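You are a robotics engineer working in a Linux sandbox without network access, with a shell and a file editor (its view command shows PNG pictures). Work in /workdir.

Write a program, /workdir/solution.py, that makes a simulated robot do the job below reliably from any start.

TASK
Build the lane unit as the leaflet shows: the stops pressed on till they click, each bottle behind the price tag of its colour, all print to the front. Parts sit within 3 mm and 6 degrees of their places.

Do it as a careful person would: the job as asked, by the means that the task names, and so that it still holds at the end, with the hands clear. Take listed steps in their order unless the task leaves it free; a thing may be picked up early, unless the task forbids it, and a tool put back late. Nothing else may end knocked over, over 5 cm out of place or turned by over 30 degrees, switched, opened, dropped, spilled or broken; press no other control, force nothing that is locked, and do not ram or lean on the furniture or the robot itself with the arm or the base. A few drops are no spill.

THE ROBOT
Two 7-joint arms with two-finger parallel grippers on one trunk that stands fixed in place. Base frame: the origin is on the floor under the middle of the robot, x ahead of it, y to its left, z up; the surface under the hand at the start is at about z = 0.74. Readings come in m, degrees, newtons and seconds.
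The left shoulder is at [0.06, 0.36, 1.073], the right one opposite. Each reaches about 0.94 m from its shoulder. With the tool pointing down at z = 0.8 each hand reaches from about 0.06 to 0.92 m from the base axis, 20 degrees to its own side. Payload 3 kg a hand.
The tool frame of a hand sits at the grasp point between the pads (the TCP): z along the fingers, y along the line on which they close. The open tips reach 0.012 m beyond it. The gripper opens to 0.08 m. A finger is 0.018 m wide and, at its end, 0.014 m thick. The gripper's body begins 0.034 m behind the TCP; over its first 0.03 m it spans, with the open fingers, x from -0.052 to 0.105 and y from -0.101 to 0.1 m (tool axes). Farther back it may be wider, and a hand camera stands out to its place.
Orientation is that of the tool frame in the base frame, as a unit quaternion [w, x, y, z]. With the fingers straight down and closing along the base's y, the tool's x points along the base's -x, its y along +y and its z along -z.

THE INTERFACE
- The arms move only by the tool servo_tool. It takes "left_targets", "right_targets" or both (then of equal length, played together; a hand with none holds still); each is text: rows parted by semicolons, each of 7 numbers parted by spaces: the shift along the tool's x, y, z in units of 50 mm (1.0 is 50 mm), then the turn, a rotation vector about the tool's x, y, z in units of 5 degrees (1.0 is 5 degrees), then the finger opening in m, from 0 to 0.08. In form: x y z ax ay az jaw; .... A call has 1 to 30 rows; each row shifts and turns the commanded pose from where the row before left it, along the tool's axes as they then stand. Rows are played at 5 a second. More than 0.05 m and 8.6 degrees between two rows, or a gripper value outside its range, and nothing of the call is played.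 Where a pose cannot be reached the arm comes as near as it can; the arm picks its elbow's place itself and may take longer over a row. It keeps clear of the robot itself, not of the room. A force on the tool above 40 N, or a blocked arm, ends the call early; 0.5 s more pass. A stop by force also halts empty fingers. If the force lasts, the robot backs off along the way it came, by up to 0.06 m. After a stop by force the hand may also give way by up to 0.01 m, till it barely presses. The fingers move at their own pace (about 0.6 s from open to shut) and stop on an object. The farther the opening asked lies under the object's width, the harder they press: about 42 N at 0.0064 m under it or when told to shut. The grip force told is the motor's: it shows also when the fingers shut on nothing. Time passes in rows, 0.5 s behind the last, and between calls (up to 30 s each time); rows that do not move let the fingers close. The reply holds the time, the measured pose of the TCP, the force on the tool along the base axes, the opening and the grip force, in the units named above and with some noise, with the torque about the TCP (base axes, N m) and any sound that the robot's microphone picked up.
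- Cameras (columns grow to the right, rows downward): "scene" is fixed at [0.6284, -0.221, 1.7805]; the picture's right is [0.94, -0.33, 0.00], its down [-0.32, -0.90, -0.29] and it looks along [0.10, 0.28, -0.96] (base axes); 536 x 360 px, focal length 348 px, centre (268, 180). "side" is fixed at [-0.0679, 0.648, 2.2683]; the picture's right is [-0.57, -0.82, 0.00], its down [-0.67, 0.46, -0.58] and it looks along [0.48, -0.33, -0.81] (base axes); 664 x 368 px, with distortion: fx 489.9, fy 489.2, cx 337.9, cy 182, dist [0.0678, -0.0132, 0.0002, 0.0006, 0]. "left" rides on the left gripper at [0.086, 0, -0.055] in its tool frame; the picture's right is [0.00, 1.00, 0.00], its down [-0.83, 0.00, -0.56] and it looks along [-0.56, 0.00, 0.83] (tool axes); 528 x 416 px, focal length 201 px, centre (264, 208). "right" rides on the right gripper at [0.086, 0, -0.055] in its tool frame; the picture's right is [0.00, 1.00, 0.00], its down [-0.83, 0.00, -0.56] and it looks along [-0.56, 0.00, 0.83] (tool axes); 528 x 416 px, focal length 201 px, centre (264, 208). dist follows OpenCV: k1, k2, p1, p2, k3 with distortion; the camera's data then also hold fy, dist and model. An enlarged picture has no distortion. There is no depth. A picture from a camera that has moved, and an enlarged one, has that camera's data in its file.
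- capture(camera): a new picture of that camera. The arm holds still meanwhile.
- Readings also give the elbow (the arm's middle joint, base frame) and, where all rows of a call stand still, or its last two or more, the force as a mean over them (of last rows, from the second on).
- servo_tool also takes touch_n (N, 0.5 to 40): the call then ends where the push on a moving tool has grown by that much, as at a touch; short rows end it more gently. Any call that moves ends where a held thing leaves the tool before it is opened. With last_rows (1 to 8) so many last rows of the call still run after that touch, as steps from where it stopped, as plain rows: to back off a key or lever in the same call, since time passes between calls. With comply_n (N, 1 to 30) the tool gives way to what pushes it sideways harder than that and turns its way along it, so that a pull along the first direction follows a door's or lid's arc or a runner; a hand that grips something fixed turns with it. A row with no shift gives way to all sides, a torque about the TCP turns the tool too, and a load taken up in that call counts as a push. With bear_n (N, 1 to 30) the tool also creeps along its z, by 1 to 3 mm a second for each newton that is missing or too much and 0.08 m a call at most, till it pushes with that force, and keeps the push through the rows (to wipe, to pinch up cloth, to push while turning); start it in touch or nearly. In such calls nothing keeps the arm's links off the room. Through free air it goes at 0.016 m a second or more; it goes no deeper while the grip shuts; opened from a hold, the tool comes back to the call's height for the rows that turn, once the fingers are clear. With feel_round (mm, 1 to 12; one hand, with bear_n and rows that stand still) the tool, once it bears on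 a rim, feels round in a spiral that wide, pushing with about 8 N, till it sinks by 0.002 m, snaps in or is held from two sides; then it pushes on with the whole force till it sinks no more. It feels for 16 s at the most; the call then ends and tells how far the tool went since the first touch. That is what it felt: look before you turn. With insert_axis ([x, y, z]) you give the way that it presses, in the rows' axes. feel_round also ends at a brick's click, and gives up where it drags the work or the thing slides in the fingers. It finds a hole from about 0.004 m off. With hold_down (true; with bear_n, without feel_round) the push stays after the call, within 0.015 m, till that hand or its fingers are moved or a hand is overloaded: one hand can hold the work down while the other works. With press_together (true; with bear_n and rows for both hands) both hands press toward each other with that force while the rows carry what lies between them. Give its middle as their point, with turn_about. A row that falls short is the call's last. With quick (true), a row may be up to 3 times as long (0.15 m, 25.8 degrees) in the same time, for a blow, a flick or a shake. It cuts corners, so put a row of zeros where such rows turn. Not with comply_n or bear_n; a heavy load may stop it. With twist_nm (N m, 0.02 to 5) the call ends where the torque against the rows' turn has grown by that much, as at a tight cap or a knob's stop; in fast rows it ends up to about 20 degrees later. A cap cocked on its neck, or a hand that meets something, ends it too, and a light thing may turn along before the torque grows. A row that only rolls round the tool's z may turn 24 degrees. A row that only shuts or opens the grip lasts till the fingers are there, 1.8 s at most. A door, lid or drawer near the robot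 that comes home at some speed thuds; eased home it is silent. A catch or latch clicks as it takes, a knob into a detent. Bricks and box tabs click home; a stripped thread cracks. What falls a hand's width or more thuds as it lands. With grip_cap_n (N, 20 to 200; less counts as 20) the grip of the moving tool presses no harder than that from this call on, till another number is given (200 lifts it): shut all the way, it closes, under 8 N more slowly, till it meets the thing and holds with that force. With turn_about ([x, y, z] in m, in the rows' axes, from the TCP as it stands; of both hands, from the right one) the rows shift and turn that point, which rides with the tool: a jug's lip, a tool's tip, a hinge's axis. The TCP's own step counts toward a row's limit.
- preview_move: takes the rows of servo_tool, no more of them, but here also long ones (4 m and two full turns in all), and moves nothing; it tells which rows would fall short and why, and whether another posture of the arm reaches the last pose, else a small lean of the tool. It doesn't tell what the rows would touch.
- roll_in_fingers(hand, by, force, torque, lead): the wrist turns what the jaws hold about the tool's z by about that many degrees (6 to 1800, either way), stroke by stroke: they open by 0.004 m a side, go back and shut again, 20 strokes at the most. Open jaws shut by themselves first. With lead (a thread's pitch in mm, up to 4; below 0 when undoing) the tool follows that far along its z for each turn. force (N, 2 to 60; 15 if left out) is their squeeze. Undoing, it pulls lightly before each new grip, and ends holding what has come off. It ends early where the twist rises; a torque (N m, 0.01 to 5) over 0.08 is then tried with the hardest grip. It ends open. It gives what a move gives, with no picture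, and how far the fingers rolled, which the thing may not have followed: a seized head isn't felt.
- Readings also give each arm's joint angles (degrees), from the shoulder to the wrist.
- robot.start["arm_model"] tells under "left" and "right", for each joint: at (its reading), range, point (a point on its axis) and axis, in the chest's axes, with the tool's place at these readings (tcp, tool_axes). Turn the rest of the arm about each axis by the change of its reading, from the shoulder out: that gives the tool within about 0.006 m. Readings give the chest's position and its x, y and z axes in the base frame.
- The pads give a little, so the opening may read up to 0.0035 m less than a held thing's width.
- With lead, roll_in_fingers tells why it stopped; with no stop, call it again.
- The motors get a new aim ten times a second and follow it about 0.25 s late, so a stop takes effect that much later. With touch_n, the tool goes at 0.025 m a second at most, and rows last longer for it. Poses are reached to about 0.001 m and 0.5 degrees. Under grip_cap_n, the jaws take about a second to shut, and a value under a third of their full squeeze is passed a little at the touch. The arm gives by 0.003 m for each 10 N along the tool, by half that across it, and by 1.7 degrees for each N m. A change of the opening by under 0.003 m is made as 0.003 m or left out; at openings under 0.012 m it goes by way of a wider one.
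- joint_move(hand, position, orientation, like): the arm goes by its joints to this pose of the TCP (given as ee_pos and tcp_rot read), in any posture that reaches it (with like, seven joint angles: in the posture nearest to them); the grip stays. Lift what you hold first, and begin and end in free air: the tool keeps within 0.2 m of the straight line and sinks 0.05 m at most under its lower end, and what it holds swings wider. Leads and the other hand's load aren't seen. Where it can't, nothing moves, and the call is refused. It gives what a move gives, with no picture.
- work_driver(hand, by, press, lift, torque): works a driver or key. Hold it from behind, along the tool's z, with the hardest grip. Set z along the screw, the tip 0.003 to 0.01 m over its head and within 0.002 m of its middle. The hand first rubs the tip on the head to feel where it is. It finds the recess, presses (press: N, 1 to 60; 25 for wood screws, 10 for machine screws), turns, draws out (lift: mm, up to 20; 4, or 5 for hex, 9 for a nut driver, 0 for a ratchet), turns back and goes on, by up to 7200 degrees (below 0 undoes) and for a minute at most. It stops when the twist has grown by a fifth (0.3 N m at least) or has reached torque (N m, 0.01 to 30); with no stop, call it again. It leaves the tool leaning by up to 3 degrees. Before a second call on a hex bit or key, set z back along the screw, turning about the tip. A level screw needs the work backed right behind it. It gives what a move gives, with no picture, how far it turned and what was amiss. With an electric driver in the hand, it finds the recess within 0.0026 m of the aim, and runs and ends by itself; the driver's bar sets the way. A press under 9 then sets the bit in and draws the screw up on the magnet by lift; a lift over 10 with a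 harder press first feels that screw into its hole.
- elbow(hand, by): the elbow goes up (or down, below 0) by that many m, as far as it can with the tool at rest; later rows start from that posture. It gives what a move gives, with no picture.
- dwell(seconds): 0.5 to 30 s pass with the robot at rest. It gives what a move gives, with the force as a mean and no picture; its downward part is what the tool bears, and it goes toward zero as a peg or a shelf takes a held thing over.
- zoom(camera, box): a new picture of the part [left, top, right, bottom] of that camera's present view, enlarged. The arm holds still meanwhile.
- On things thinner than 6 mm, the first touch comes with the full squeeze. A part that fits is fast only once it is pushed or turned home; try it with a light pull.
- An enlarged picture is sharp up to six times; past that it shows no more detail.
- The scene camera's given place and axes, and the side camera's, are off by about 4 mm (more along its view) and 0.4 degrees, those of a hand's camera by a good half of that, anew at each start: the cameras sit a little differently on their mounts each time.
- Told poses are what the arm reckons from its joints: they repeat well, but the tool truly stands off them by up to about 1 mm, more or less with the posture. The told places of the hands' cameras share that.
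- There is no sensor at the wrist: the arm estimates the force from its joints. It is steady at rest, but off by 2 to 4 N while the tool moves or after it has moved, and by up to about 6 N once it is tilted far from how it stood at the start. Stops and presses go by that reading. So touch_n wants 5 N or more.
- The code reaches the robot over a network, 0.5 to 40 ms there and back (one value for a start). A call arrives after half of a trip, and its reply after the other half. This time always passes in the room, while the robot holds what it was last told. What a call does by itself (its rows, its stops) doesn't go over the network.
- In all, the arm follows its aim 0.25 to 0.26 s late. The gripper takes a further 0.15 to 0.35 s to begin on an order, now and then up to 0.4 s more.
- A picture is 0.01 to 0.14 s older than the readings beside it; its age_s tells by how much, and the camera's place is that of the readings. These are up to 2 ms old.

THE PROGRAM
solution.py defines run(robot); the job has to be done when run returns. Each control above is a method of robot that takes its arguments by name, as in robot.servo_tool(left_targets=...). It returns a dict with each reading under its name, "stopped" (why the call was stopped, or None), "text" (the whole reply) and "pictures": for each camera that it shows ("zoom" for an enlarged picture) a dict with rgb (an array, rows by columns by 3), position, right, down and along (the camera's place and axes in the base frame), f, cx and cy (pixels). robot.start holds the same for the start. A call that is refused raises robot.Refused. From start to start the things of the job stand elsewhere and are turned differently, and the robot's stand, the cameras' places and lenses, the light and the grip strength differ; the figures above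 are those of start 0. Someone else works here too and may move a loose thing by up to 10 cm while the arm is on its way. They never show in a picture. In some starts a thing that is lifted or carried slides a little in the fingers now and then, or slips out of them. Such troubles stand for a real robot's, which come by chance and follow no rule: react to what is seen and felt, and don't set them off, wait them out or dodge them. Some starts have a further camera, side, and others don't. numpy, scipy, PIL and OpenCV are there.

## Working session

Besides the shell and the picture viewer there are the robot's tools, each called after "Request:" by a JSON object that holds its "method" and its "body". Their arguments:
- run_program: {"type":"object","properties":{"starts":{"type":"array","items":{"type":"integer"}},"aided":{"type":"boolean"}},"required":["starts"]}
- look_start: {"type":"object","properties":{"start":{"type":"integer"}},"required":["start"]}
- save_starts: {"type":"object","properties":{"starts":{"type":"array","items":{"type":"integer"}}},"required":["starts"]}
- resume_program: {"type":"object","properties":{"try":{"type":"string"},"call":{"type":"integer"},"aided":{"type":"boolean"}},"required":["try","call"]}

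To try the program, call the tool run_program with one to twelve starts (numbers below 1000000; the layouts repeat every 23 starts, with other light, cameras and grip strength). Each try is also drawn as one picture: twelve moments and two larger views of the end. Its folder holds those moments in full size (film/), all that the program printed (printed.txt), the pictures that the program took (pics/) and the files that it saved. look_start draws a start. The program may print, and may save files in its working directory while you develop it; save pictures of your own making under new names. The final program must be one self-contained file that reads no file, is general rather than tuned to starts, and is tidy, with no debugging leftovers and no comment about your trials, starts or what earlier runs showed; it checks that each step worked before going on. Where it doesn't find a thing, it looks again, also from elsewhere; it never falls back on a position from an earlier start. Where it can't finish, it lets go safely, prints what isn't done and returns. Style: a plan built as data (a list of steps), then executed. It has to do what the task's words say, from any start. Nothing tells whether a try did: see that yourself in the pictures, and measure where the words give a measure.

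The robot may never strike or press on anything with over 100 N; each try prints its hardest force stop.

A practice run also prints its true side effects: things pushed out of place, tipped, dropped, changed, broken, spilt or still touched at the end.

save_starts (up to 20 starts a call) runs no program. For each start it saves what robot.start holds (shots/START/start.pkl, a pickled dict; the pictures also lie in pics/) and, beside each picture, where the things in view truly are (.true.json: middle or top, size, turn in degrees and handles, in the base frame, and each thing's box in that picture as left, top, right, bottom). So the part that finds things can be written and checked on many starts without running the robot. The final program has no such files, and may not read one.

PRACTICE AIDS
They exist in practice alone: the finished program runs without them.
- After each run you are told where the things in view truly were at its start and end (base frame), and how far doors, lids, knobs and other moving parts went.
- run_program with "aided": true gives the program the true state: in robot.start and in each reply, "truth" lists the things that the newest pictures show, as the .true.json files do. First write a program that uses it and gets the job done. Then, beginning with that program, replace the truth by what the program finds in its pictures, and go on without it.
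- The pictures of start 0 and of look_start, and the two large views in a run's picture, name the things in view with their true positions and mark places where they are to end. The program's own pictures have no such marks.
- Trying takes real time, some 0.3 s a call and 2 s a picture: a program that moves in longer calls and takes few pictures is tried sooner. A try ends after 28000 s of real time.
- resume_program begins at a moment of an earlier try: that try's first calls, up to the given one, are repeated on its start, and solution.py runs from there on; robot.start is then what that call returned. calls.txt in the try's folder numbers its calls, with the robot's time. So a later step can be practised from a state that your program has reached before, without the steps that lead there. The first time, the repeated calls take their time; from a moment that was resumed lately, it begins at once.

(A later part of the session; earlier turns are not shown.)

```bash
cd /workdir && cat src/e_arm.py src/f_plan.py
```

```text
# ---------------------------------------------------------------- one arm and its camera

DOWN = turn(Y, 180)
MOUNT = shift(86, 0, -55) @ turn(Y, -34.22) @ turn(Z, 90)
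WRIST, WRIST_OFFSET, REACH = 207.0, 88.0, 714.0


class Trouble(Exception):
    """A step did not go as planned."""


class Blocked(Trouble):
    """A hand cannot get where it should."""


class Arm:
    def __init__(self, robot, name):
        self.robot, self.name, self.side = robot, name, 1 if name == "left" else -1
        model = robot.start["arm_model"][name]
        self.shoulder = 1000 * (np.array(robot.start["chest position"]) + model["point"][0])
        self.twists = np.add(model["range"][-1], (12, -12))
        self.load, self.grip, self.width = None, None, 0.0      # the held part, its pose in the tool frame, its width
        self.clicked = self.fell_short = False
        self.read(robot.start)
        self.jaw = round(self.opening)
        self.told_mount = inv(self.pose) @ camera_pose(robot.start["pictures"][name])
        self.told_mount[:3, :3] = MOUNT[:3, :3]
        self.mount, self.table_tone, self.other = MOUNT, None, None
        self.aside = shift(500, self.side * 420, 1050) @ DOWN

    def read(self, reply):
        w, x, y, z = reply[f"{self.name}_tcp_rot"]
        self.pose = shift(1000 * np.array(reply[f"{self.name}_ee_pos"]))
        self.pose[:3, :3] = Rotation.from_quat([x, y, z, w]).as_matrix()
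        self.opening = 1000 * reply[f"{self.name}_opening"]
        self.clicked |= any(sound in reply.get("text", "").partition("heard:")[2] for sound in ("snap", "click"))

    def call(self, control, **arguments):
        """Works a control and takes note of what both hands report."""
        reply = control(**arguments)
        self.read(reply)
        self.other.read(reply)
        for arm in (self, self.other):
            if arm.load:
                arm.load.pose = arm.pose @ arm.grip
                if arm.opening < 0.4 * arm.width or "left the tool" in (reply["stopped"] or ""):
                    arm.load.lose()
                    arm.load = None
                    raise Trouble("the part slipped out of the fingers")
        return reply

    @property
    def hand(self):
        return hand_shape(round(self.opening)), self.pose

    def posture(self, poses):
        """At these tool poses: the wrist's place, its distance from the shoulder, and the last joint's angle."""
        toward = np.einsum("...ji,...j->...i", poses[..., :3, :3], self.shoulder - poses[..., :3, 3])
        wrist = WRIST_OFFSET * unit(toward * [1, 1, 0]) - WRIST * Z
        twist = self.side * np.degrees(np.arctan2(toward[..., 1], toward[..., 0])) - self.twists.mean()
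        return (np.einsum("...ij,...j->...i", poses[..., :3, :3], wrist) + poses[..., :3, 3],
                np.linalg.norm(toward - wrist, axis=-1), (twist + 180) % 360 - 180 + self.twists.mean())

    def strain(self, poses):
        """A price for holding the tool so; infinite where the arm cannot."""
        wrist, stretch, twist = self.posture(poses)
        lean = np.degrees(np.arccos(np.clip(-poses[..., 2, 2], -1, 1)))
        price = (np.maximum(stretch - 660, 0) / 12) ** 2 + (lean / 25) ** 2 + (twist / 70) ** 2
        possible = (stretch < REACH) & (stretch > 280) & (twist > self.twists[0]) & (twist < self.twists[1])
        return np.where(possible & (wrist[..., 2] > TABLE + 80) & (lean < 110), price, np.inf)

    @staticmethod
    def rows(path, step, swing=8.0):
        rows, last = [], path[0]
        for start, goal in zip(path, path[1:]):
            count = int(max(distance(start, goal) / step, angle(start, goal) / swing)) + 1
            for k in range(count):
                pose = between(start, goal, (k + 1) / count)
                rows.append([*(inv(last) @ pose)[:3, 3], *rotvec(inv(last) @ pose)])
                last = pose
        return np.array(rows)

    def targets(self, rows):
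        lines = (" ".join(f"{v:.5f}" for v in (*row[:3] / 50, *row[3:] / 5, self.jaw / 1000)) for row in rows)
        return {f"{self.name}_targets": ";".join(lines)}

    def can_follow(self, path):
        preview = self.robot.preview_move(**self.targets(self.rows([self.pose, *path], 300, 60)))
        return "fall short" not in preview["text"]

    def play(self, rows, **options):
        """Plays rows of shifts and turns; gives the reason if they were cut short."""
        for first in range(0, len(rows), 30):
            reply = self.call(self.robot.servo_tool, **self.targets(rows[first:first + 30]), **options)
            self.fell_short = "out of reach" in reply["text"]
            if reply["stopped"] or self.fell_short and first + 30 < len(rows):
                return reply["stopped"] or "it fell short"
        return None

    def follow(self, path, step=40.0):
        stopped = self.play(self.rows([self.pose, *path], step))
        if stopped or distance(self.pose, path[-1]) > 15:
            raise Blocked(f"the {self.name} arm did not get there: {stopped or 'it fell short'}")

    def settle(self, goal, tolerance, error=None, tries=6):
        """Corrects the tool's pose till the error is within the tolerance."""
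        for _ in range(tries):
            if (error() if error else distance(self.pose, goal) + angle(self.pose, goal)) < tolerance:
                return
            self.follow([goal], 15)

    def feel(self, goal, force, step=5.0):
        """Moves toward a pose till the tool meets this force; tells whether it did."""
        ahead = unit((goal - self.pose)[:3, 3])
        if self.play(self.rows([self.pose, goal], step), touch_n=force):
            return True
        held_up = (goal - self.pose)[:3, 3] @ ahead > 2.5 and not self.fell_short
        if held_up:
            self.play(self.rows([goal, self.pose], 15))
        return held_up

    def press(self, force):
        """Pushes straight down with this force and eases off."""
        self.feel(raised(self.pose, -0.9 * force), force, 2.5)

    def set_jaw(self, opening):
        self.jaw = round(float(np.clip(opening, 0, 80)))
        self.play(np.zeros((1, 6)))

    def release(self, opening):
        self.load = None
        self.set_jaw(opening)

    def rest(self):
        self.call(self.robot.dwell, seconds=0.5)

    def snap(self, box=None):
        if box is None:
            return self.robot.capture(camera=self.name)["pictures"][self.name]
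        return self.robot.zoom(camera=self.name, box=[int(v) for v in box])["pictures"]["zoom"]

    def calibrate(self):
        """Finds from the open fingers how the camera sits on the hand; tells whether that worked."""
        picture = Picture(self.snap((132, 180, 396, 388)), MOUNT)
        if calibrate(picture, self.opening) < 0.6:
            return False
        self.mount = picture.pose
        return True

    def look(self, points=None):
        """A picture from the hand, enlarged to hold just these points."""
        box, view = None, self.robot.start["pictures"][self.name]
        if points is not None:
            whole = Picture(view, self.pose @ self.mount)
            uv = np.clip(whole.pixels(points), 0, whole.size)
            size = whole.size * np.clip(1.1 * np.max(np.ptp(uv, axis=0) / whole.size), 1 / 6, 1)
            corner = np.clip((uv.min(0) + uv.max(0) - size) / 2, 0, whole.size - size)
            box = (*corner, *corner + size)
        data = self.snap(box)
        self.pose = camera_pose(data) @ inv(self.told_mount)
        picture = Picture(data, self.pose @ self.mount, [self.hand, self.other.hand], self.table_tone)
        picture.tool = self.pose
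        return picture


def viewing(target, azimuth, elevation, reach):
    """The tool pose from which its camera sees a point clear of the fingers; azimuth 0 looks ahead."""
    eye = target - reach * apply(turn(Z, azimuth) @ turn(Y, elevation), X)
    return shift(eye) @ turn(Z, azimuth) @ turn(Y, elevation - 65) @ DOWN @ shift(-MOUNT[:3, 3])


# ---------------------------------------------------------------- grasps and ways

DETOUR, HANDOVER = 25.0, 45.0        # prices of taking a part anew from the table, or from the other hand


@dataclass(eq=False)
class Grasp:
    pose: np.ndarray         # of the tool, in the part's frame
    width: float
    price: float = 0.0
    shallow: bool = False    # only the finger tips reach the part


@lru_cache(maxsize=None)
def grasps_of(kind):
    found = []
    for grip in kind.grips:
        leans = range(-180, 180, 15) if grip.spare else range(-120, 121, 5)
        for (rank, point), lean, flip in product(enumerate(grip.points), leans, (0, 180)):
            pose = shift(point) @ turn(grip.axis, lean) @ turn(np.cross(Y, grip.axis), 90) @ turn(Z, flip) @ DOWN
            pose = pose @ shift(0, 0, -grip.depth)
            if clearance(hand_shape(grip.width + 6), pose, [(kind.shape, np.eye(4))], 3) > 2.5:
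                found.append(Grasp(pose, grip.width, 0.6 * rank + 10 * grip.spare + grip.depth, grip.depth > 8))
    return found


def approach(tool):
    """The side from which the fingers come to a grasp: from above, if the pads allow it."""
    across = tool[:3, 1]
    return unit(Z - across[2] * across) if abs(across[2]) < 0.7 else -tool[:3, 2]


@dataclass(eq=False)
class Stand:
    """A part's pose where it is taken or let go."""
    pose: np.ndarray
    spare: tuple = (16,)     # by how much the jaws may be wider than the part there; the best first
    price: float = 0.0
    askew: float = 0.0       # of the pads against the part, about its y
    rooms: dict = field(default_factory=dict)

    def tool(self, grasp_poses):
        tools = self.pose @ grasp_poses
        tools[..., :3, :3] = turn(self.pose[:3, 1], self.askew)[:3, :3] @ tools[..., :3, :3]
        return tools


@dataclass(eq=False)
class Move:
    price: float
    arm: Arm
    grasp: Grasp
    start: Stand             # None for a part that is held already
    end: Stand
    final: bool = False      # whether the end is the part's place on the base
    passed: Grasp = None     # with which the other hand takes the part over at the end

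    def __lt__(self, other):
        return self.price < other.price


def gap(shape, pose, obstacles, limit=20.0):
    return clearance(shape, pose, obstacles, min(limit, apply(pose, shape.corners)[:, 2].min() - TABLE))


def hands_part(kind, first, second):
    """Whether each of two hands can come to its grasp of a part, and leave it, while the other holds on."""
    for (moving, still), back in product(((first, second), (second, first)), (0, 20, 45)):
        hand, pose = hand_shape(moving.width + 14), moving.pose @ shift(0, 0, -back)
        if (clearance(hand, pose, [(hand_shape(still.width), still.pose)], 8) < 7
                or clearance(hand, pose, [(kind.shape, np.eye(4))], 3) < 2):
            return False
    return True


class Planner:
    def __init__(self, scene, arms):
        self.scene, self.arms = scene, arms
        self.spurned = []        # parts, arms and grasps that have not worked together
        self.random = np.random.default_rng(0)

    def room(self, thing, stand, grasp):
        """A price for the tightness of a grasp and of the way to it, and the jaws' opening for it."""
        if grasp not in stand.rooms:
            others, tool, best = self.scene.known(thing), stand.tool(grasp.pose), (np.inf, 0)
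            fixed, loose = (bodies(other for other in others if other.loose == wanted) for wanted in (False, True))
            poses = [shift(back * approach(tool)) @ tool for back in (0, 12, 30, 60)]
            for rank, spare in enumerate(stand.spare):
                opening, least = max(grasp.width + spare, 12), 6.0
                for pose, (obstacles, doubt) in product(poses, ((fixed, 0), (loose, 3))):
                    if least > 1.2:
                        least = min(least, clearance(hand_shape(opening), pose, obstacles, least + doubt) - doubt)
                if least > 1.2 and all(clearance(hand_shape(opening), pose, [(thing.shape, stand.pose)], 1) > 0
                                       for pose in poses[1:]):
                    best = min(best, (rank + 0.4 * (6 - least) ** 2, opening))
                if least > 5 or least < -8:
                    break
            stand.rooms[grasp] = best
        return stand.rooms[grasp]

    def moves(self, thing, ends, starts=(None,), arms=None, grasps=None):
        """The ways to take a part from one of the starts to one of the ends with one grasp; the cheapest first."""
        grasps = grasps or grasps_of(thing.kind)
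        poses, corners, queue = np.array([g.pose for g in grasps]), hand_shape(40).corners, []
        for arm, start, end in product(arms or self.arms, starts, ends):
            prices = np.array([g.price for g in grasps])
            for failed in (grasp.pose for *pair, grasp in self.spurned if pair == [thing, arm]):
                prices += 25 * np.exp(-4 * np.sum((poses - failed)[:, :3, :3] ** 2, axis=(1, 2)))
            for stand in filter(None, (start, end)):
                tools = stand.tool(poses)
                prices += stand.price + (arm.strain(tools) + arm.strain(raised(tools, 40))) / 2
                prices += max(0, -arm.side * stand.pose[1, 3]) / 25
                prices[(tools[:, 2, :3] @ corners.T).min(1) + tools[:, 2, 3] < TABLE + 1.2] = np.inf
            queue += [(Move(prices[k], arm, grasps[k], start, end), False) for k in np.flatnonzero(prices < np.inf)]
        heapq.heapify(queue)
        while queue:
            move, priced = heapq.heappop(queue)
            if priced:
                yield move
                continue
            for stand in sorted(filter(None, (move.start, move.end)), key=lambda stand: -len(stand.rooms)):
                move.price += self.room(thing, stand, move.grasp)[0] if move.price < np.inf else 0
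            if move.price < np.inf:
                heapq.heappush(queue, (move, True))

    def source(self, thing):
        """Where a part's next move begins. The board's rack is so far off that the pads may meet it askew."""
        for arm in self.arms:
            if arm.load is thing:
                return dict(arms=[arm], grasps=[Grasp(inv(arm.grip), arm.width)])
        slants = (-4, -2, 2, 4) if thing.kind is BOARD else ()
        return dict(starts=[Stand(thing.pose, (20, 12, 7)),
                            *(Stand(thing.pose, (20,), 1.5 * abs(slant), slant) for slant in slants)])

    def direct(self, thing, goal, source=None):
        move = next(self.moves(thing, [goal], **(source or self.source(thing))), None)
        if move:
            move.final = True
        return move

    def clear_places(self, thing, rest=np.eye(4)):
        """For clear places on the table near the robot, the poses that a part could take there in this attitude."""
        others, shape = self.scene.obstacles(thing), thing.shape
        spots = grid(400, 40) + [620, 0, TABLE]
        prices = np.linalg.norm(spots - thing.middle, axis=1) + 2 * np.abs(spots[:, 0] - 620)
        for spot in spots[np.argsort(prices)[:150]]:
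            poses = [on_table(shape, shift(spot) @ turn(Z, yaw) @ rest @ shift(-shape.middle))
                     for yaw in range(-180, 180, 20)]
            poses = [pose for pose in poses if min(map(self.scene.margin, apply(pose, shape.corners)[::3])) > 35
                     and clearance(shape, pose, others, 26) > 25]
            if poses:
                yield poses

    def by_table(self, thing, goal, source, bound):
        """The cheapest move that stands a part on the table so that a new grasp takes it to the goal."""
        best, tips = None, (0, -8, -15) if thing.kind is STOP and thing.pose[2, 2] < 0.9 else (0,)
        for count, poses in enumerate(islice(self.clear_places(thing), 8)):
            for pose in poses if count < 2 or bound == np.inf else ():
                stands = [Stand(pose @ turn_about(thing.shape.low[0] * X, tip * Y), price=-tip / 4) for tip in tips]
                move = next(self.moves(thing, stands, **source), None)
                if move and move.price + DETOUR < bound:
                    onward = self.direct(thing, goal, dict(starts=[Stand(pose, (20, 12))]))
                    move.price += DETOUR + (onward.price if onward else np.inf)
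                    if move.price < bound:
                        best, bound = move, move.price
        return best

    def by_hand(self, thing, ends, source, bound):
        """The cheapest move that passes a part to the other hand, which then takes it to one of the ends."""
        gives = list(islice(self.moves(thing, [None], **source), 40))
        takes = [take for arm in {give.arm.other for give in gives}
                 for take in islice(self.moves(thing, ends, arms=[arm], grasps=grasps_of(thing.kind)[::3]), 80)]
        pairs = [(give, take) for give, take in product(gives, takes) if give.arm is not take.arm]
        best = None
        for give, take in sorted(pairs, key=lambda pair: pair[0].price + pair[1].price)[:2000]:
            price = give.price + take.price + HANDOVER
            if price + 10 < bound and hands_part(thing.kind, give.grasp, take.grasp):
                strain, pose = self.meeting(thing, give, take)
                if price + strain < bound:
                    bound = price + strain
                    best = Move(bound, give.arm, give.grasp, give.start, Stand(pose), passed=take.grasp)
        return best

    def meeting(self, thing, give, take):
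        """A price, and the part's pose in the air where two hands can both hold it."""
        spins = self.random.normal(size=(2000, 4))
        spins[:200, :2] = 0
        poses = np.tile(np.eye(4), (len(spins), 1, 1))
        poses[:, :3, :3] = Rotation.from_quat(spins).as_matrix()
        poses[:, :3, 3] = self.random.uniform([610, -100, TABLE + 110], [660, 100, TABLE + 230], (len(spins), 3))
        poses = poses @ shift(-thing.shape.middle)
        prices, spread = (1 - poses[:, 2, 2]) * thing.shape.extent / 5, 0.0
        for move, back in product((give, take), (0, 90)):
            tools = poses @ move.grasp.pose @ shift(0, 0, -back)
            prices += move.arm.strain(tools) / 2
            spread += move.arm.side * move.arm.posture(tools)[0][:, 1] / 2
        prices += np.maximum(380 - spread, 0) / 15
        obstacles = self.scene.obstacles(thing)
        for k in np.argsort(prices)[:12]:
            held = [(hand_shape(move.grasp.width), poses[k] @ move.grasp.pose) for move in (give, take)]
            if spread[k] > 200 and all(gap(*body, obstacles, 40) > 35 for body in [(thing.shape, poses[k]), *held]):
                return prices[k], poses[k]
        return np.inf, None

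    def anywhere(self, thing, source):
        """A move to a clear place of the table, with the part upright if that can be."""
        grasp = next(self.moves(thing, [None], **source)).grasp
        for rest in (np.eye(4), levelled(DOWN @ inv(grasp.pose))):
            for poses in islice(self.clear_places(thing, shift(-rest[:3, 3]) @ rest), 8):
                move = next(self.moves(thing, [Stand(pose) for pose in poses], **source), None)
                if move:
                    return move
        return None

    def route(self, thing, goal):
        """The next move on a part's way to its goal; where no grasp suits both ends, the part is taken anew."""
        source = self.source(thing)
        best = self.direct(thing, goal, source)
        if best and best.price < DETOUR + 15 or not any(self.moves(thing, [None], **source)):
            return best
        if thing.kind is not BOARD:
            best = self.by_table(thing, goal, source, best.price if best else np.inf) or best
        best = self.by_hand(thing, [goal], source, best.price if best else np.inf) or best
        if best or thing.kind is BOARD:
            return best
        upright = [Stand(pose) for pose in next(self.clear_places(thing), ())]
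        return self.by_hand(thing, upright, source, np.inf) or self.anywhere(thing, source)

    @staticmethod
    def aloft(arm, pose, height):
        """The pose at another height, drawn in as far as the arm's reach demands."""
        pose = raised(pose, height - pose[2, 3])
        poses = np.array([shift(k * unit((arm.shoulder - pose[:3, 3]) * [1, 1, 0])) @ pose for k in range(0, 200, 2)])
        return poses[np.argmax(arm.posture(poses)[1] < REACH)]

    def leeway(self, arm, pose, obstacles):
        """How clear hand, wrist and load are of the obstacles, and the load of the table's edge."""
        wrist = arm.posture(pose)[0]
        least = gap(hand_shape(max(arm.jaw, round(arm.opening))), pose, obstacles)
        least = min(least, *(shape.nearest(apply(inv(at), wrist[None]), 80) - 60 for shape, at in obstacles))
        if not arm.load:
            return least
        held = pose @ arm.grip
        return min(gap(arm.load.shape, held, obstacles, least + 10) - 10,
                   self.scene.margin(apply(held, arm.load.shape.middle)) - 25)

    def way(self, arm, goal):
        """Tool poses that lead to the goal over everything on the table."""
        start, obstacles = arm.pose, self.scene.obstacles(arm.load) + [arm.other.hand]
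        tight = [(self.leeway(arm, end, obstacles) - 1, end) for end in (start, goal)]

        def clear(path):
            poses = np.array([between(a, b, part) for a, b in zip([start, *path], path)
                              for part in np.linspace(0, 1, 2 + int(distance(a, b) / 15 + angle(a, b) / 8))[1:]])
            return arm.posture(poses)[1].max() < REACH + 4 and all(
                self.leeway(arm, pose, obstacles) >= min(15, *(least + 0.1 * max(0, distance(pose, end) - 30)
                                                               for least, end in tight)) for pose in poses)

        def upright(part):
            where = between(start, goal, part)[:3, 3]
            twist = np.interp(part, (0, 1), [arm.posture(end)[2] for end in (start, goal)])
            heading = np.degrees(np.arctan2(*(where - arm.shoulder)[1::-1]))
            return shift(where) @ turn(Z, heading + arm.side * twist) @ DOWN

        for via in ([], [upright(0.5)], [shift(-90 * X) @ upright(0.5)], [upright(part) for part in (0.1, 0.5, 0.9)]):
            paths = ([*(self.aloft(arm, pose, max(start[2, 3], goal[2, 3]) + extra) for pose in (start, *via, goal)), goal]
                     for extra in (0, 30, 60, 100, 150, 210))
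            path = next(filter(clear, paths), None)
            if path and arm.can_follow(path):
                return path
        raise Blocked(f"the {arm.name} hand has no clear way")

    def post(self, arm, target, tool, opening):
        """A pose from which an arm watches the other one at work on the target, well clear of it."""
        working = [(hand_shape(opening), raised(tool, height)) for height in (0, 60, 120)]
        obstacles = working + self.scene.obstacles(arm.other.load)
        best = (-np.inf, arm.aside)
        for azimuth, reach, elevation in product((55, 40, 70, 25), (380, 450, 520), (40, 30)):
            pose = viewing(target, -arm.side * azimuth, elevation, reach)
            least = gap(hand_shape(80), pose, obstacles, 70)
            if arm.strain(pose) < np.inf and least > 40:
                eye = apply(inv(tool), apply(pose, MOUNT[:3, 3]))
                hidden = hand_shape(opening).hides(eye, apply(inv(tool), target + grid(40, 20))).any(axis=1).mean()
                merit = least - abs(azimuth - 55) / 2 - reach / 10 + elevation / 2 - 60 * hidden
                best = max(best, (merit, pose), key=lambda item: item[0])
        return best[1]

    def lookout(self, target, azimuth):
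        """The free arm, and its pose, that sees a place best from this side; None if neither can."""
        obstacles, best = self.scene.obstacles(), (np.inf, None)
        for arm, elevation, reach in product(self.arms, (55, 70, 40), (280, 360, 450)):
            pose = viewing(target, azimuth, elevation, reach)
            price = arm.strain(pose) + reach / 40 + abs(elevation - 55) / 5 + max(0, -arm.side * pose[1, 3]) / 25
            if price < best[0] and not arm.load and gap(hand_shape(80), pose, obstacles, 60) > 50:
                best = (price, (arm, pose))
        return best[1]
```

```bash
cd /workdir && cat src/g_cell.py src/h_steps.py
```

```text
# ---------------------------------------------------------------- handling

def around(point, reach):
    return point + reach * np.vstack([np.eye(3), -np.eye(3)]) * [1, 1, 0.4]


class Cell:
    """Both arms at work on the scene."""

    def __init__(self, robot):
        self.arms = left, right = Arm(robot, "left"), Arm(robot, "right")
        left.other, right.other = right, left
        self.scene = Scene()
        self.planner = Planner(self.scene, self.arms)

    def go(self, arm, goal):
        """Moves a hand over everything on the table; the other one makes way if it has to."""
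        for last_try in (bool(arm.other.load), True):
            if distance(arm.pose, goal) < 2 and angle(arm.pose, goal) < 1:
                return
            try:
                return arm.follow(self.planner.way(arm, goal))
            except Blocked:
                if last_try:
                    raise
                arm.other.follow(self.planner.way(arm.other, arm.other.aside))

    def look_from(self, arm, pose, points=None):
        """A list with the picture from there; empty if the hand cannot get there."""
        try:
            self.go(arm, pose)
        except Blocked:
            return []
        return [arm.look(points)]

    def overview(self, arm):
        """Calibrates an arm's camera over the table and takes its first picture."""
        arm.jaw = 80
        home = shift(680, arm.side * 235, TABLE + 310) @ DOWN
        for lean in (0, 20, -15):
            arm.follow([raised(arm.pose, max(0, home[2, 3] - arm.pose[2, 3])), home @ turn(Y, lean)])
            arm.set_jaw(80)
            if arm.calibrate():
                break
        picture = arm.look()
        spots = grid(200, 10) + [770, home[1, 3], TABLE]
        arm.table_tone = np.median(tones(picture.sample(picture.rgb, spots[picture.shows(spots)])), axis=0)
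        picture.table_tone = arm.table_tone
        self.scene.find_top(picture)
        return picture

    def wide_views(self, azimuth, across):
        """A picture from each free hand, of its own side of the table."""
        return [picture for arm in self.arms if not arm.load for picture in self.look_from(
            arm, viewing(np.array([760, arm.side * across, TABLE]), -arm.side * azimuth, 50, 400))]

    def close_views(self, target, reach, azimuths=(-50, 50, 0)):
        """Pictures of one place from several sides."""
        lookouts = filter(None, (self.planner.lookout(target, azimuth) for azimuth in azimuths))
        return [picture for arm, pose in lookouts for picture in self.look_from(arm, pose, around(target, reach))]

    def survey(self):
        pictures = [self.overview(arm) for arm in self.arms] + self.wide_views(55, 230)
        self.find_base(pictures)
        self.scene.find_leaflet(pictures)
        self.look_for(self.scene.parts, pictures)
        self.scene.note_racks()

    def look_for(self, things, pictures=()):
        """Finds these things in the pictures at hand, or else in new ones from other sides."""
        pictures = list(pictures)
        for side in (None, (10, 170), (50, 200), (-15, 300), (80, 120), (20, 420)):
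            if side:
                pictures = pictures[-2:] + self.wide_views(*side)
            for thing in things:
                if pictures and (thing.pose is None or not thing.faced and thing.was is None):
                    self.scene.find(thing, pictures)
            if all(thing.pose is not None and (thing.faced or thing.was is not None) for thing in things):
                return

    def find_base(self, pictures=()):
        self.scene.base.lose()
        self.look_for([self.scene.base], pictures)
        if self.scene.base.pose is None:
            raise Trouble("the base is nowhere to be seen")

    def find_again(self, thing):
        """Looks for a lost part where it was and then all over the table, and takes a close look at it."""
        if thing.was is not None:
            self.scene.find(thing, self.close_views(np.append(thing.was[:2, 3], TABLE + 20), 170))
        self.look_for([thing])
        if thing.pose is not None and not (thing.resting and thing.faced):
            self.scene.find(thing, self.close_views(thing.middle, thing.shape.extent + 30, (20, -70, 70)))
        if thing.pose is None:
            raise Trouble("the part is nowhere to be seen")

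    def goal(self, seat):
        return Stand(self.scene.base.pose @ seat, (8, 5))

    def watch(self, move, tool):
        target = self.scene.base.pose[:3, 3] * 0.4 + move.end.pose[:3, 3] * 0.6 + 25 * Z
        return self.planner.post(move.arm.other, target, tool, move.grasp.width + 8)

    def reach_for(self, thing, move):
        """Brings a hand over a part and looks; gives the move made to fit, or None if the part is not as expected."""
        scene, arm, tool, before = self.scene, move.arm, move.start.tool(move.grasp.pose), thing.pose
        post = self.watch(move, move.end.pose @ move.grasp.pose) if move.final else arm.other.aside
        self.go(arm.other, post if arm.side * (tool - post)[1, 3] > 280 else arm.other.aside)
        arm.jaw = move.start.rooms[move.grasp][1]
        above = shift(45 * approach(tool)) @ tool
        self.go(arm, self.planner.aloft(arm, above, max(above[2, 3], TABLE + 130)))
        pictures = [arm.look()]
        for part in scene.known(thing):
            if part.loose and distance(part.pose, before) < 200:
                scene.check(part, pictures)
        scene.check(thing, pictures)
        if thing.pose is None or distance(thing.pose, before) > 10 or angle(thing.pose, before) > 15:
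            return None
        ends = [None if move.passed else move.end]
        fitted = next(self.planner.moves(thing, ends, self.planner.source(thing)["starts"], [arm], [move.grasp]), None)
        return fitted and replace(move, start=fitted.start)

    def close_on(self, arm, thing, grasp, tool, side):
        """Comes to a grasp from this side and shuts the fingers; backs off if they do not hold the part."""
        before, opening = shift(45 * side) @ tool, arm.jaw
        arm.follow([before], 15)
        arm.settle(before, 1.5)
        met = arm.feel(tool @ shift(0, 0, 3 * grasp.shallow), 7)
        if not met or grasp.shallow and distance(arm.pose, tool) < 4:
            if not grasp.shallow:
                arm.settle(tool, 0.7, tries=3)
            arm.set_jaw(0)
            if max(grasp.width - 4, 2) < arm.opening < grasp.width + 2.5:
                arm.load, arm.grip, arm.width = thing, inv(grasp.pose), grasp.width
                return
            arm.set_jaw(opening)
        arm.follow([before], 15)
        raise Blocked("the fingers do not get hold of the part")

    def take(self, thing, move):
        arm, tool = move.arm, move.start.tool(move.grasp.pose)
        arm.jaw = opening = move.start.rooms[move.grasp][1]
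        self.close_on(arm, thing, move.grasp, tool, approach(tool))
        thing.sunk, lifted = 0.0, raised(arm.pose, 45)
        if arm.feel(lifted, 18) and arm.feel(lifted, 12):
            arm.release(opening)
            thing.lose()
            raise Blocked("the part is stuck")

    def let_go(self, move):
        arm = move.arm
        arm.release(move.end.rooms[move.grasp][1])
        clear = shift(25 * approach(arm.pose)) @ arm.pose
        arm.follow([clear, self.planner.aloft(arm, clear, arm.pose[2, 3] + 70)], 15)

    def set_down(self, thing, move):
        arm, tool = move.arm, move.end.pose @ move.grasp.pose
        self.go(arm, raised(tool, 30))
        arm.feel(raised(tool, -5), 7)
        self.let_go(move)
        thing.pose = on_table(thing.shape, levelled(thing.pose))

    def hand_over(self, thing, move):
        giver, taker, grasp = move.arm, move.arm.other, move.passed
        self.go(giver, move.end.pose @ move.grasp.pose)
        taker.jaw = grasp.width + 14
        self.go(taker, thing.pose @ grasp.pose @ shift(0, 0, -90))
        giver.rest()
        self.scene.in_hand(thing, [arm.look(around(thing.middle, thing.shape.extent + 20)) for arm in (giver, taker)])
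        giver.grip, tool = inv(giver.pose) @ thing.pose, thing.pose @ grasp.pose
        if angle(tool, taker.pose) < 30 and hands_part(thing.kind, Grasp(inv(giver.grip), giver.width), grasp):
            self.close_on(taker, thing, grasp, tool, -tool[:3, 2])
            giver.release(giver.width + 14)
            giver.follow([giver.pose @ shift(0, 0, -90)], 15)
            self.go(giver, giver.aside)

    def look_at_base(self, arm, thing):
        """A picture from each hand of a part at the base, and the freedoms of the base and the cameras in them."""
        under = np.vstack([thing.corners * [1, 1, 0] + [dx, dy, TABLE] for dx, dy in product((-55, 55), repeat=2)])
        pictures = [arm.look(np.vstack([thing.corners, under])),
                    arm.other.look(np.vstack([thing.corners, self.scene.base.corners]))]
        if arm.load:
            thing.pose = arm.pose @ arm.grip
        return pictures, self.scene.register(pictures)

    def measure(self, arm):
        """Finds how the held part and the base stand to each other; tells whether the base is still there."""
        arm.rest()
        pictures, freedoms = self.look_at_base(arm, arm.load)
        if freedoms:
            self.scene.in_hand(arm.load, pictures, freedoms)
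            arm.grip = inv(arm.pose) @ arm.load.pose
        return bool(freedoms)

    def build_in(self, thing, move, seat):
        """Lines a held part up with its place and lowers it home; leaves off if the grasp no longer suits."""
        arm, scene, rim = move.arm, self.scene, thing.kind.rim
        foot = thing.shape.corners[thing.shape.corners[:, 2] < 1]

        def tool(height):
            return raised(scene.base.pose @ seat, height) @ inv(arm.grip)

        def offsets():
            return apply(inv(scene.base.pose @ seat) @ thing.pose, foot) - foot

        def height():
            return offsets()[:, 2].max()

        def stray():
            return np.abs(offsets()[:, :2]).max()

        self.go(arm, tool(rim + 35))
        self.go(arm.other, self.watch(move, tool(0)))
        if arm.feel(tool(rim + 10), 8):
            arm.follow([raised(arm.pose, 8)])
        for _ in range(5):
            if not self.measure(arm):
                arm.follow([self.planner.aloft(arm, arm.pose, arm.pose[2, 3] + 90)], 15)
                return self.find_base()
            if distance(inv(arm.grip), move.grasp.pose) > 5 or angle(inv(arm.grip), move.grasp.pose) > 5:
                return arm.follow([raised(arm.pose, 20)], 15)
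            near = stray() < 2.5
            arm.follow([tool(max(height(), rim + 6))], 15)
            if arm.feel(tool(rim + 3), 8) or not near:
                continue
            arm.settle(tool(rim + 3), 0.3, stray, 8)
            if self.lower(arm, tool, height):
                thing.seat = seat
                return self.let_go(move)
            arm.feel(raised(arm.pose, rim + 10 - height()), 18)
        raise Blocked("the part does not go into its place")

    def lower(self, arm, tool, height):
        """Lowers a part that is lined up, and presses a stop on; tells whether it went home."""
        kind, arm.clicked = arm.load.kind, False
        arm.feel(tool(-5), 6)
        smooth = height() < 2.5
        if height() > 5:
            arm.play(np.zeros((5, 6)), bear_n=8, feel_round=3, insert_axis=list(-arm.pose[2, :3]))
            arm.feel(tool(-5), 6)
        if kind is not STOP:
            return smooth or height() < 6 and self.measure(arm) and height() < 2.5
        for force in (26, 33):
            if height() < 7 and not arm.clicked:
                arm.press(force)
        return arm.clicked

    def confirm(self, arm, thing):
        """Looks whether a part that was just let go sits in its place; a stop has shown that by its click."""
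        if thing.kind is not STOP:
            pictures, freedoms = self.look_at_base(arm, thing)
            if freedoms and not self.scene.sits(thing, pictures):
                raise Trouble("the part does not sit in its place")

    def install(self, thing, seat):
        """Brings a part to its place on the base, by as many grasps as that takes."""
        for _ in range(10):
            if thing.pose is None:
                self.find_again(thing)
            move = self.planner.route(thing, self.goal(seat))
            if move is None:
                if not any(arm.load for arm in self.arms):
                    thing.lose()
                raise Trouble("no grasp suits the part")
            try:
                self.carry_out(thing, move, seat)
            except Blocked:
                self.planner.spurned.append((thing, move.arm, move.grasp))
                raise
            if thing.seat is not None:
                return self.confirm(move.arm, thing)
        raise Trouble("the part cannot be brought to its place")

    def carry_out(self, thing, move, seat):
        if move.start:
            move = self.reach_for(thing, move)
            if move is None:
                return
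            self.take(thing, move)
        if move.final:
            self.build_in(thing, move, seat)
        elif move.passed:
            self.hand_over(thing, move)
        else:
            self.set_down(thing, move)

    def inspect(self):
        """Looks the unit over from both sides; parts that are out of place become loose again."""
        scene = self.scene
        pictures = self.close_views(scene.base.middle + 40 * Z, 170, (-45, 45))
        if pictures and scene.register(pictures):
            for part in scene.parts:
                if part.seat is not None and part.kind is not STOP:
                    scene.sits(part, pictures)

    def back_off(self, put_down):
        """Lifts the hands clear after a trouble and, if asked, puts a held part on the table."""
        for arm in self.arms:
            if arm.pose[2, 3] < TABLE + 110:
                arm.feel(self.planner.aloft(arm, arm.pose, arm.pose[2, 3] + 60), 15)
            move = put_down and arm.load and self.planner.anywhere(arm.load, self.planner.source(arm.load))
            if move:
                self.set_down(arm.load, move)

    def withdraw(self):
        for arm in self.arms:
            self.go(arm, arm.aside)


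# ---------------------------------------------------------------- the job

@dataclass(eq=False)
class Step:
    stage: int               # the leaflet's picture; steps of one stage may come in any order
    name: str
    kind: Kind
    colour: str
    seat: np.ndarray         # the part's pose on the base
    price: float = 0.0       # a higher one lets other steps of the stage go first


def make_plan():
    lanes = list(zip(LANES, LANES.values(), ("green", "yellow", "orange")))
    return [*(Step(2, f"{lane} stop", STOP, "black", shift(8.6, y, FLOOR)) for lane, y, _ in lanes),
            *(Step(3, f"{slot} divider", DIVIDER, "white", shift(13.2, y, FLOOR)) for slot, y in SLOTS.items()),
            *(Step(4, f"{colour} tag", TAG, colour, shift(-67, y, FLOOR), 10 * (y == 0)) for _, y, colour in lanes),
            Step(5, "front fence", FENCE, "pale blue", shift(-41, 0, FLOOR)),
            *(Step(6, f"{colour} bottle", BOTTLE, colour, shift(-21, y, FLOOR), 10 * (y == 0))
              for _, y, colour in lanes),
            Step(7, "back board", BOARD, "teal", shift(67.5, 0, FLOOR))]


def undone(cell, plan):
    return [step for step in plan if not any(part.seat is step.seat for part in cell.scene.parts)]


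def next_up(cell, steps, failures):
    """Of the steps of the earliest stage, the one to do now, with the part for it. Strayed parts go first."""
    options = []
    for step, part in product(steps, [arm.load for arm in cell.arms if arm.load] or cell.scene.parts):
        if step.stage == steps[0].stage and (part.kind, part.colour) == (step.kind, step.colour) and part.seat is None:
            move = part.pose is not None and cell.planner.direct(part, cell.goal(step.seat))
            price = (move.price if move else 200) + step.price - 1000 * (part.was is not None)
            options.append((price + 100 * failures[step] + 400 * failures[part], step, part))
    return min(options, key=lambda option: option[0])[1:]


def execute(cell, plan):
    """Works through the plan till a last look finds every part in its place, or a step keeps failing."""
    failures = Counter()
    for _ in range(3):
        while steps := undone(cell, plan):
            if cell.scene.base.pose is None:
                cell.find_base()
            step, part = next_up(cell, steps, failures)
            try:
                cell.install(part, step.seat)
            except Trouble as trouble:
                print(f"{step.name}: {trouble}")
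                failures.update([step, part])
                if failures[step] > 7:
                    return
                with suppress(Trouble):
                    cell.back_off(put_down=failures[step] % 2 == 0 and part.kind is not BOARD)
        cell.inspect()
        if not undone(cell, plan):
            return


def run(robot):
    cell, plan = Cell(robot), make_plan()
    for action in (lambda: (cell.survey(), execute(cell, plan)), lambda: cell.back_off(put_down=True), cell.withdraw):
        try:
            action()
        except (Trouble, robot.Refused) as trouble:
            print(trouble)
    left = [step.name for step in undone(cell, plan)]
    print(f"Not done: {', '.join(left)}." if left else "The lane unit is built.")
```

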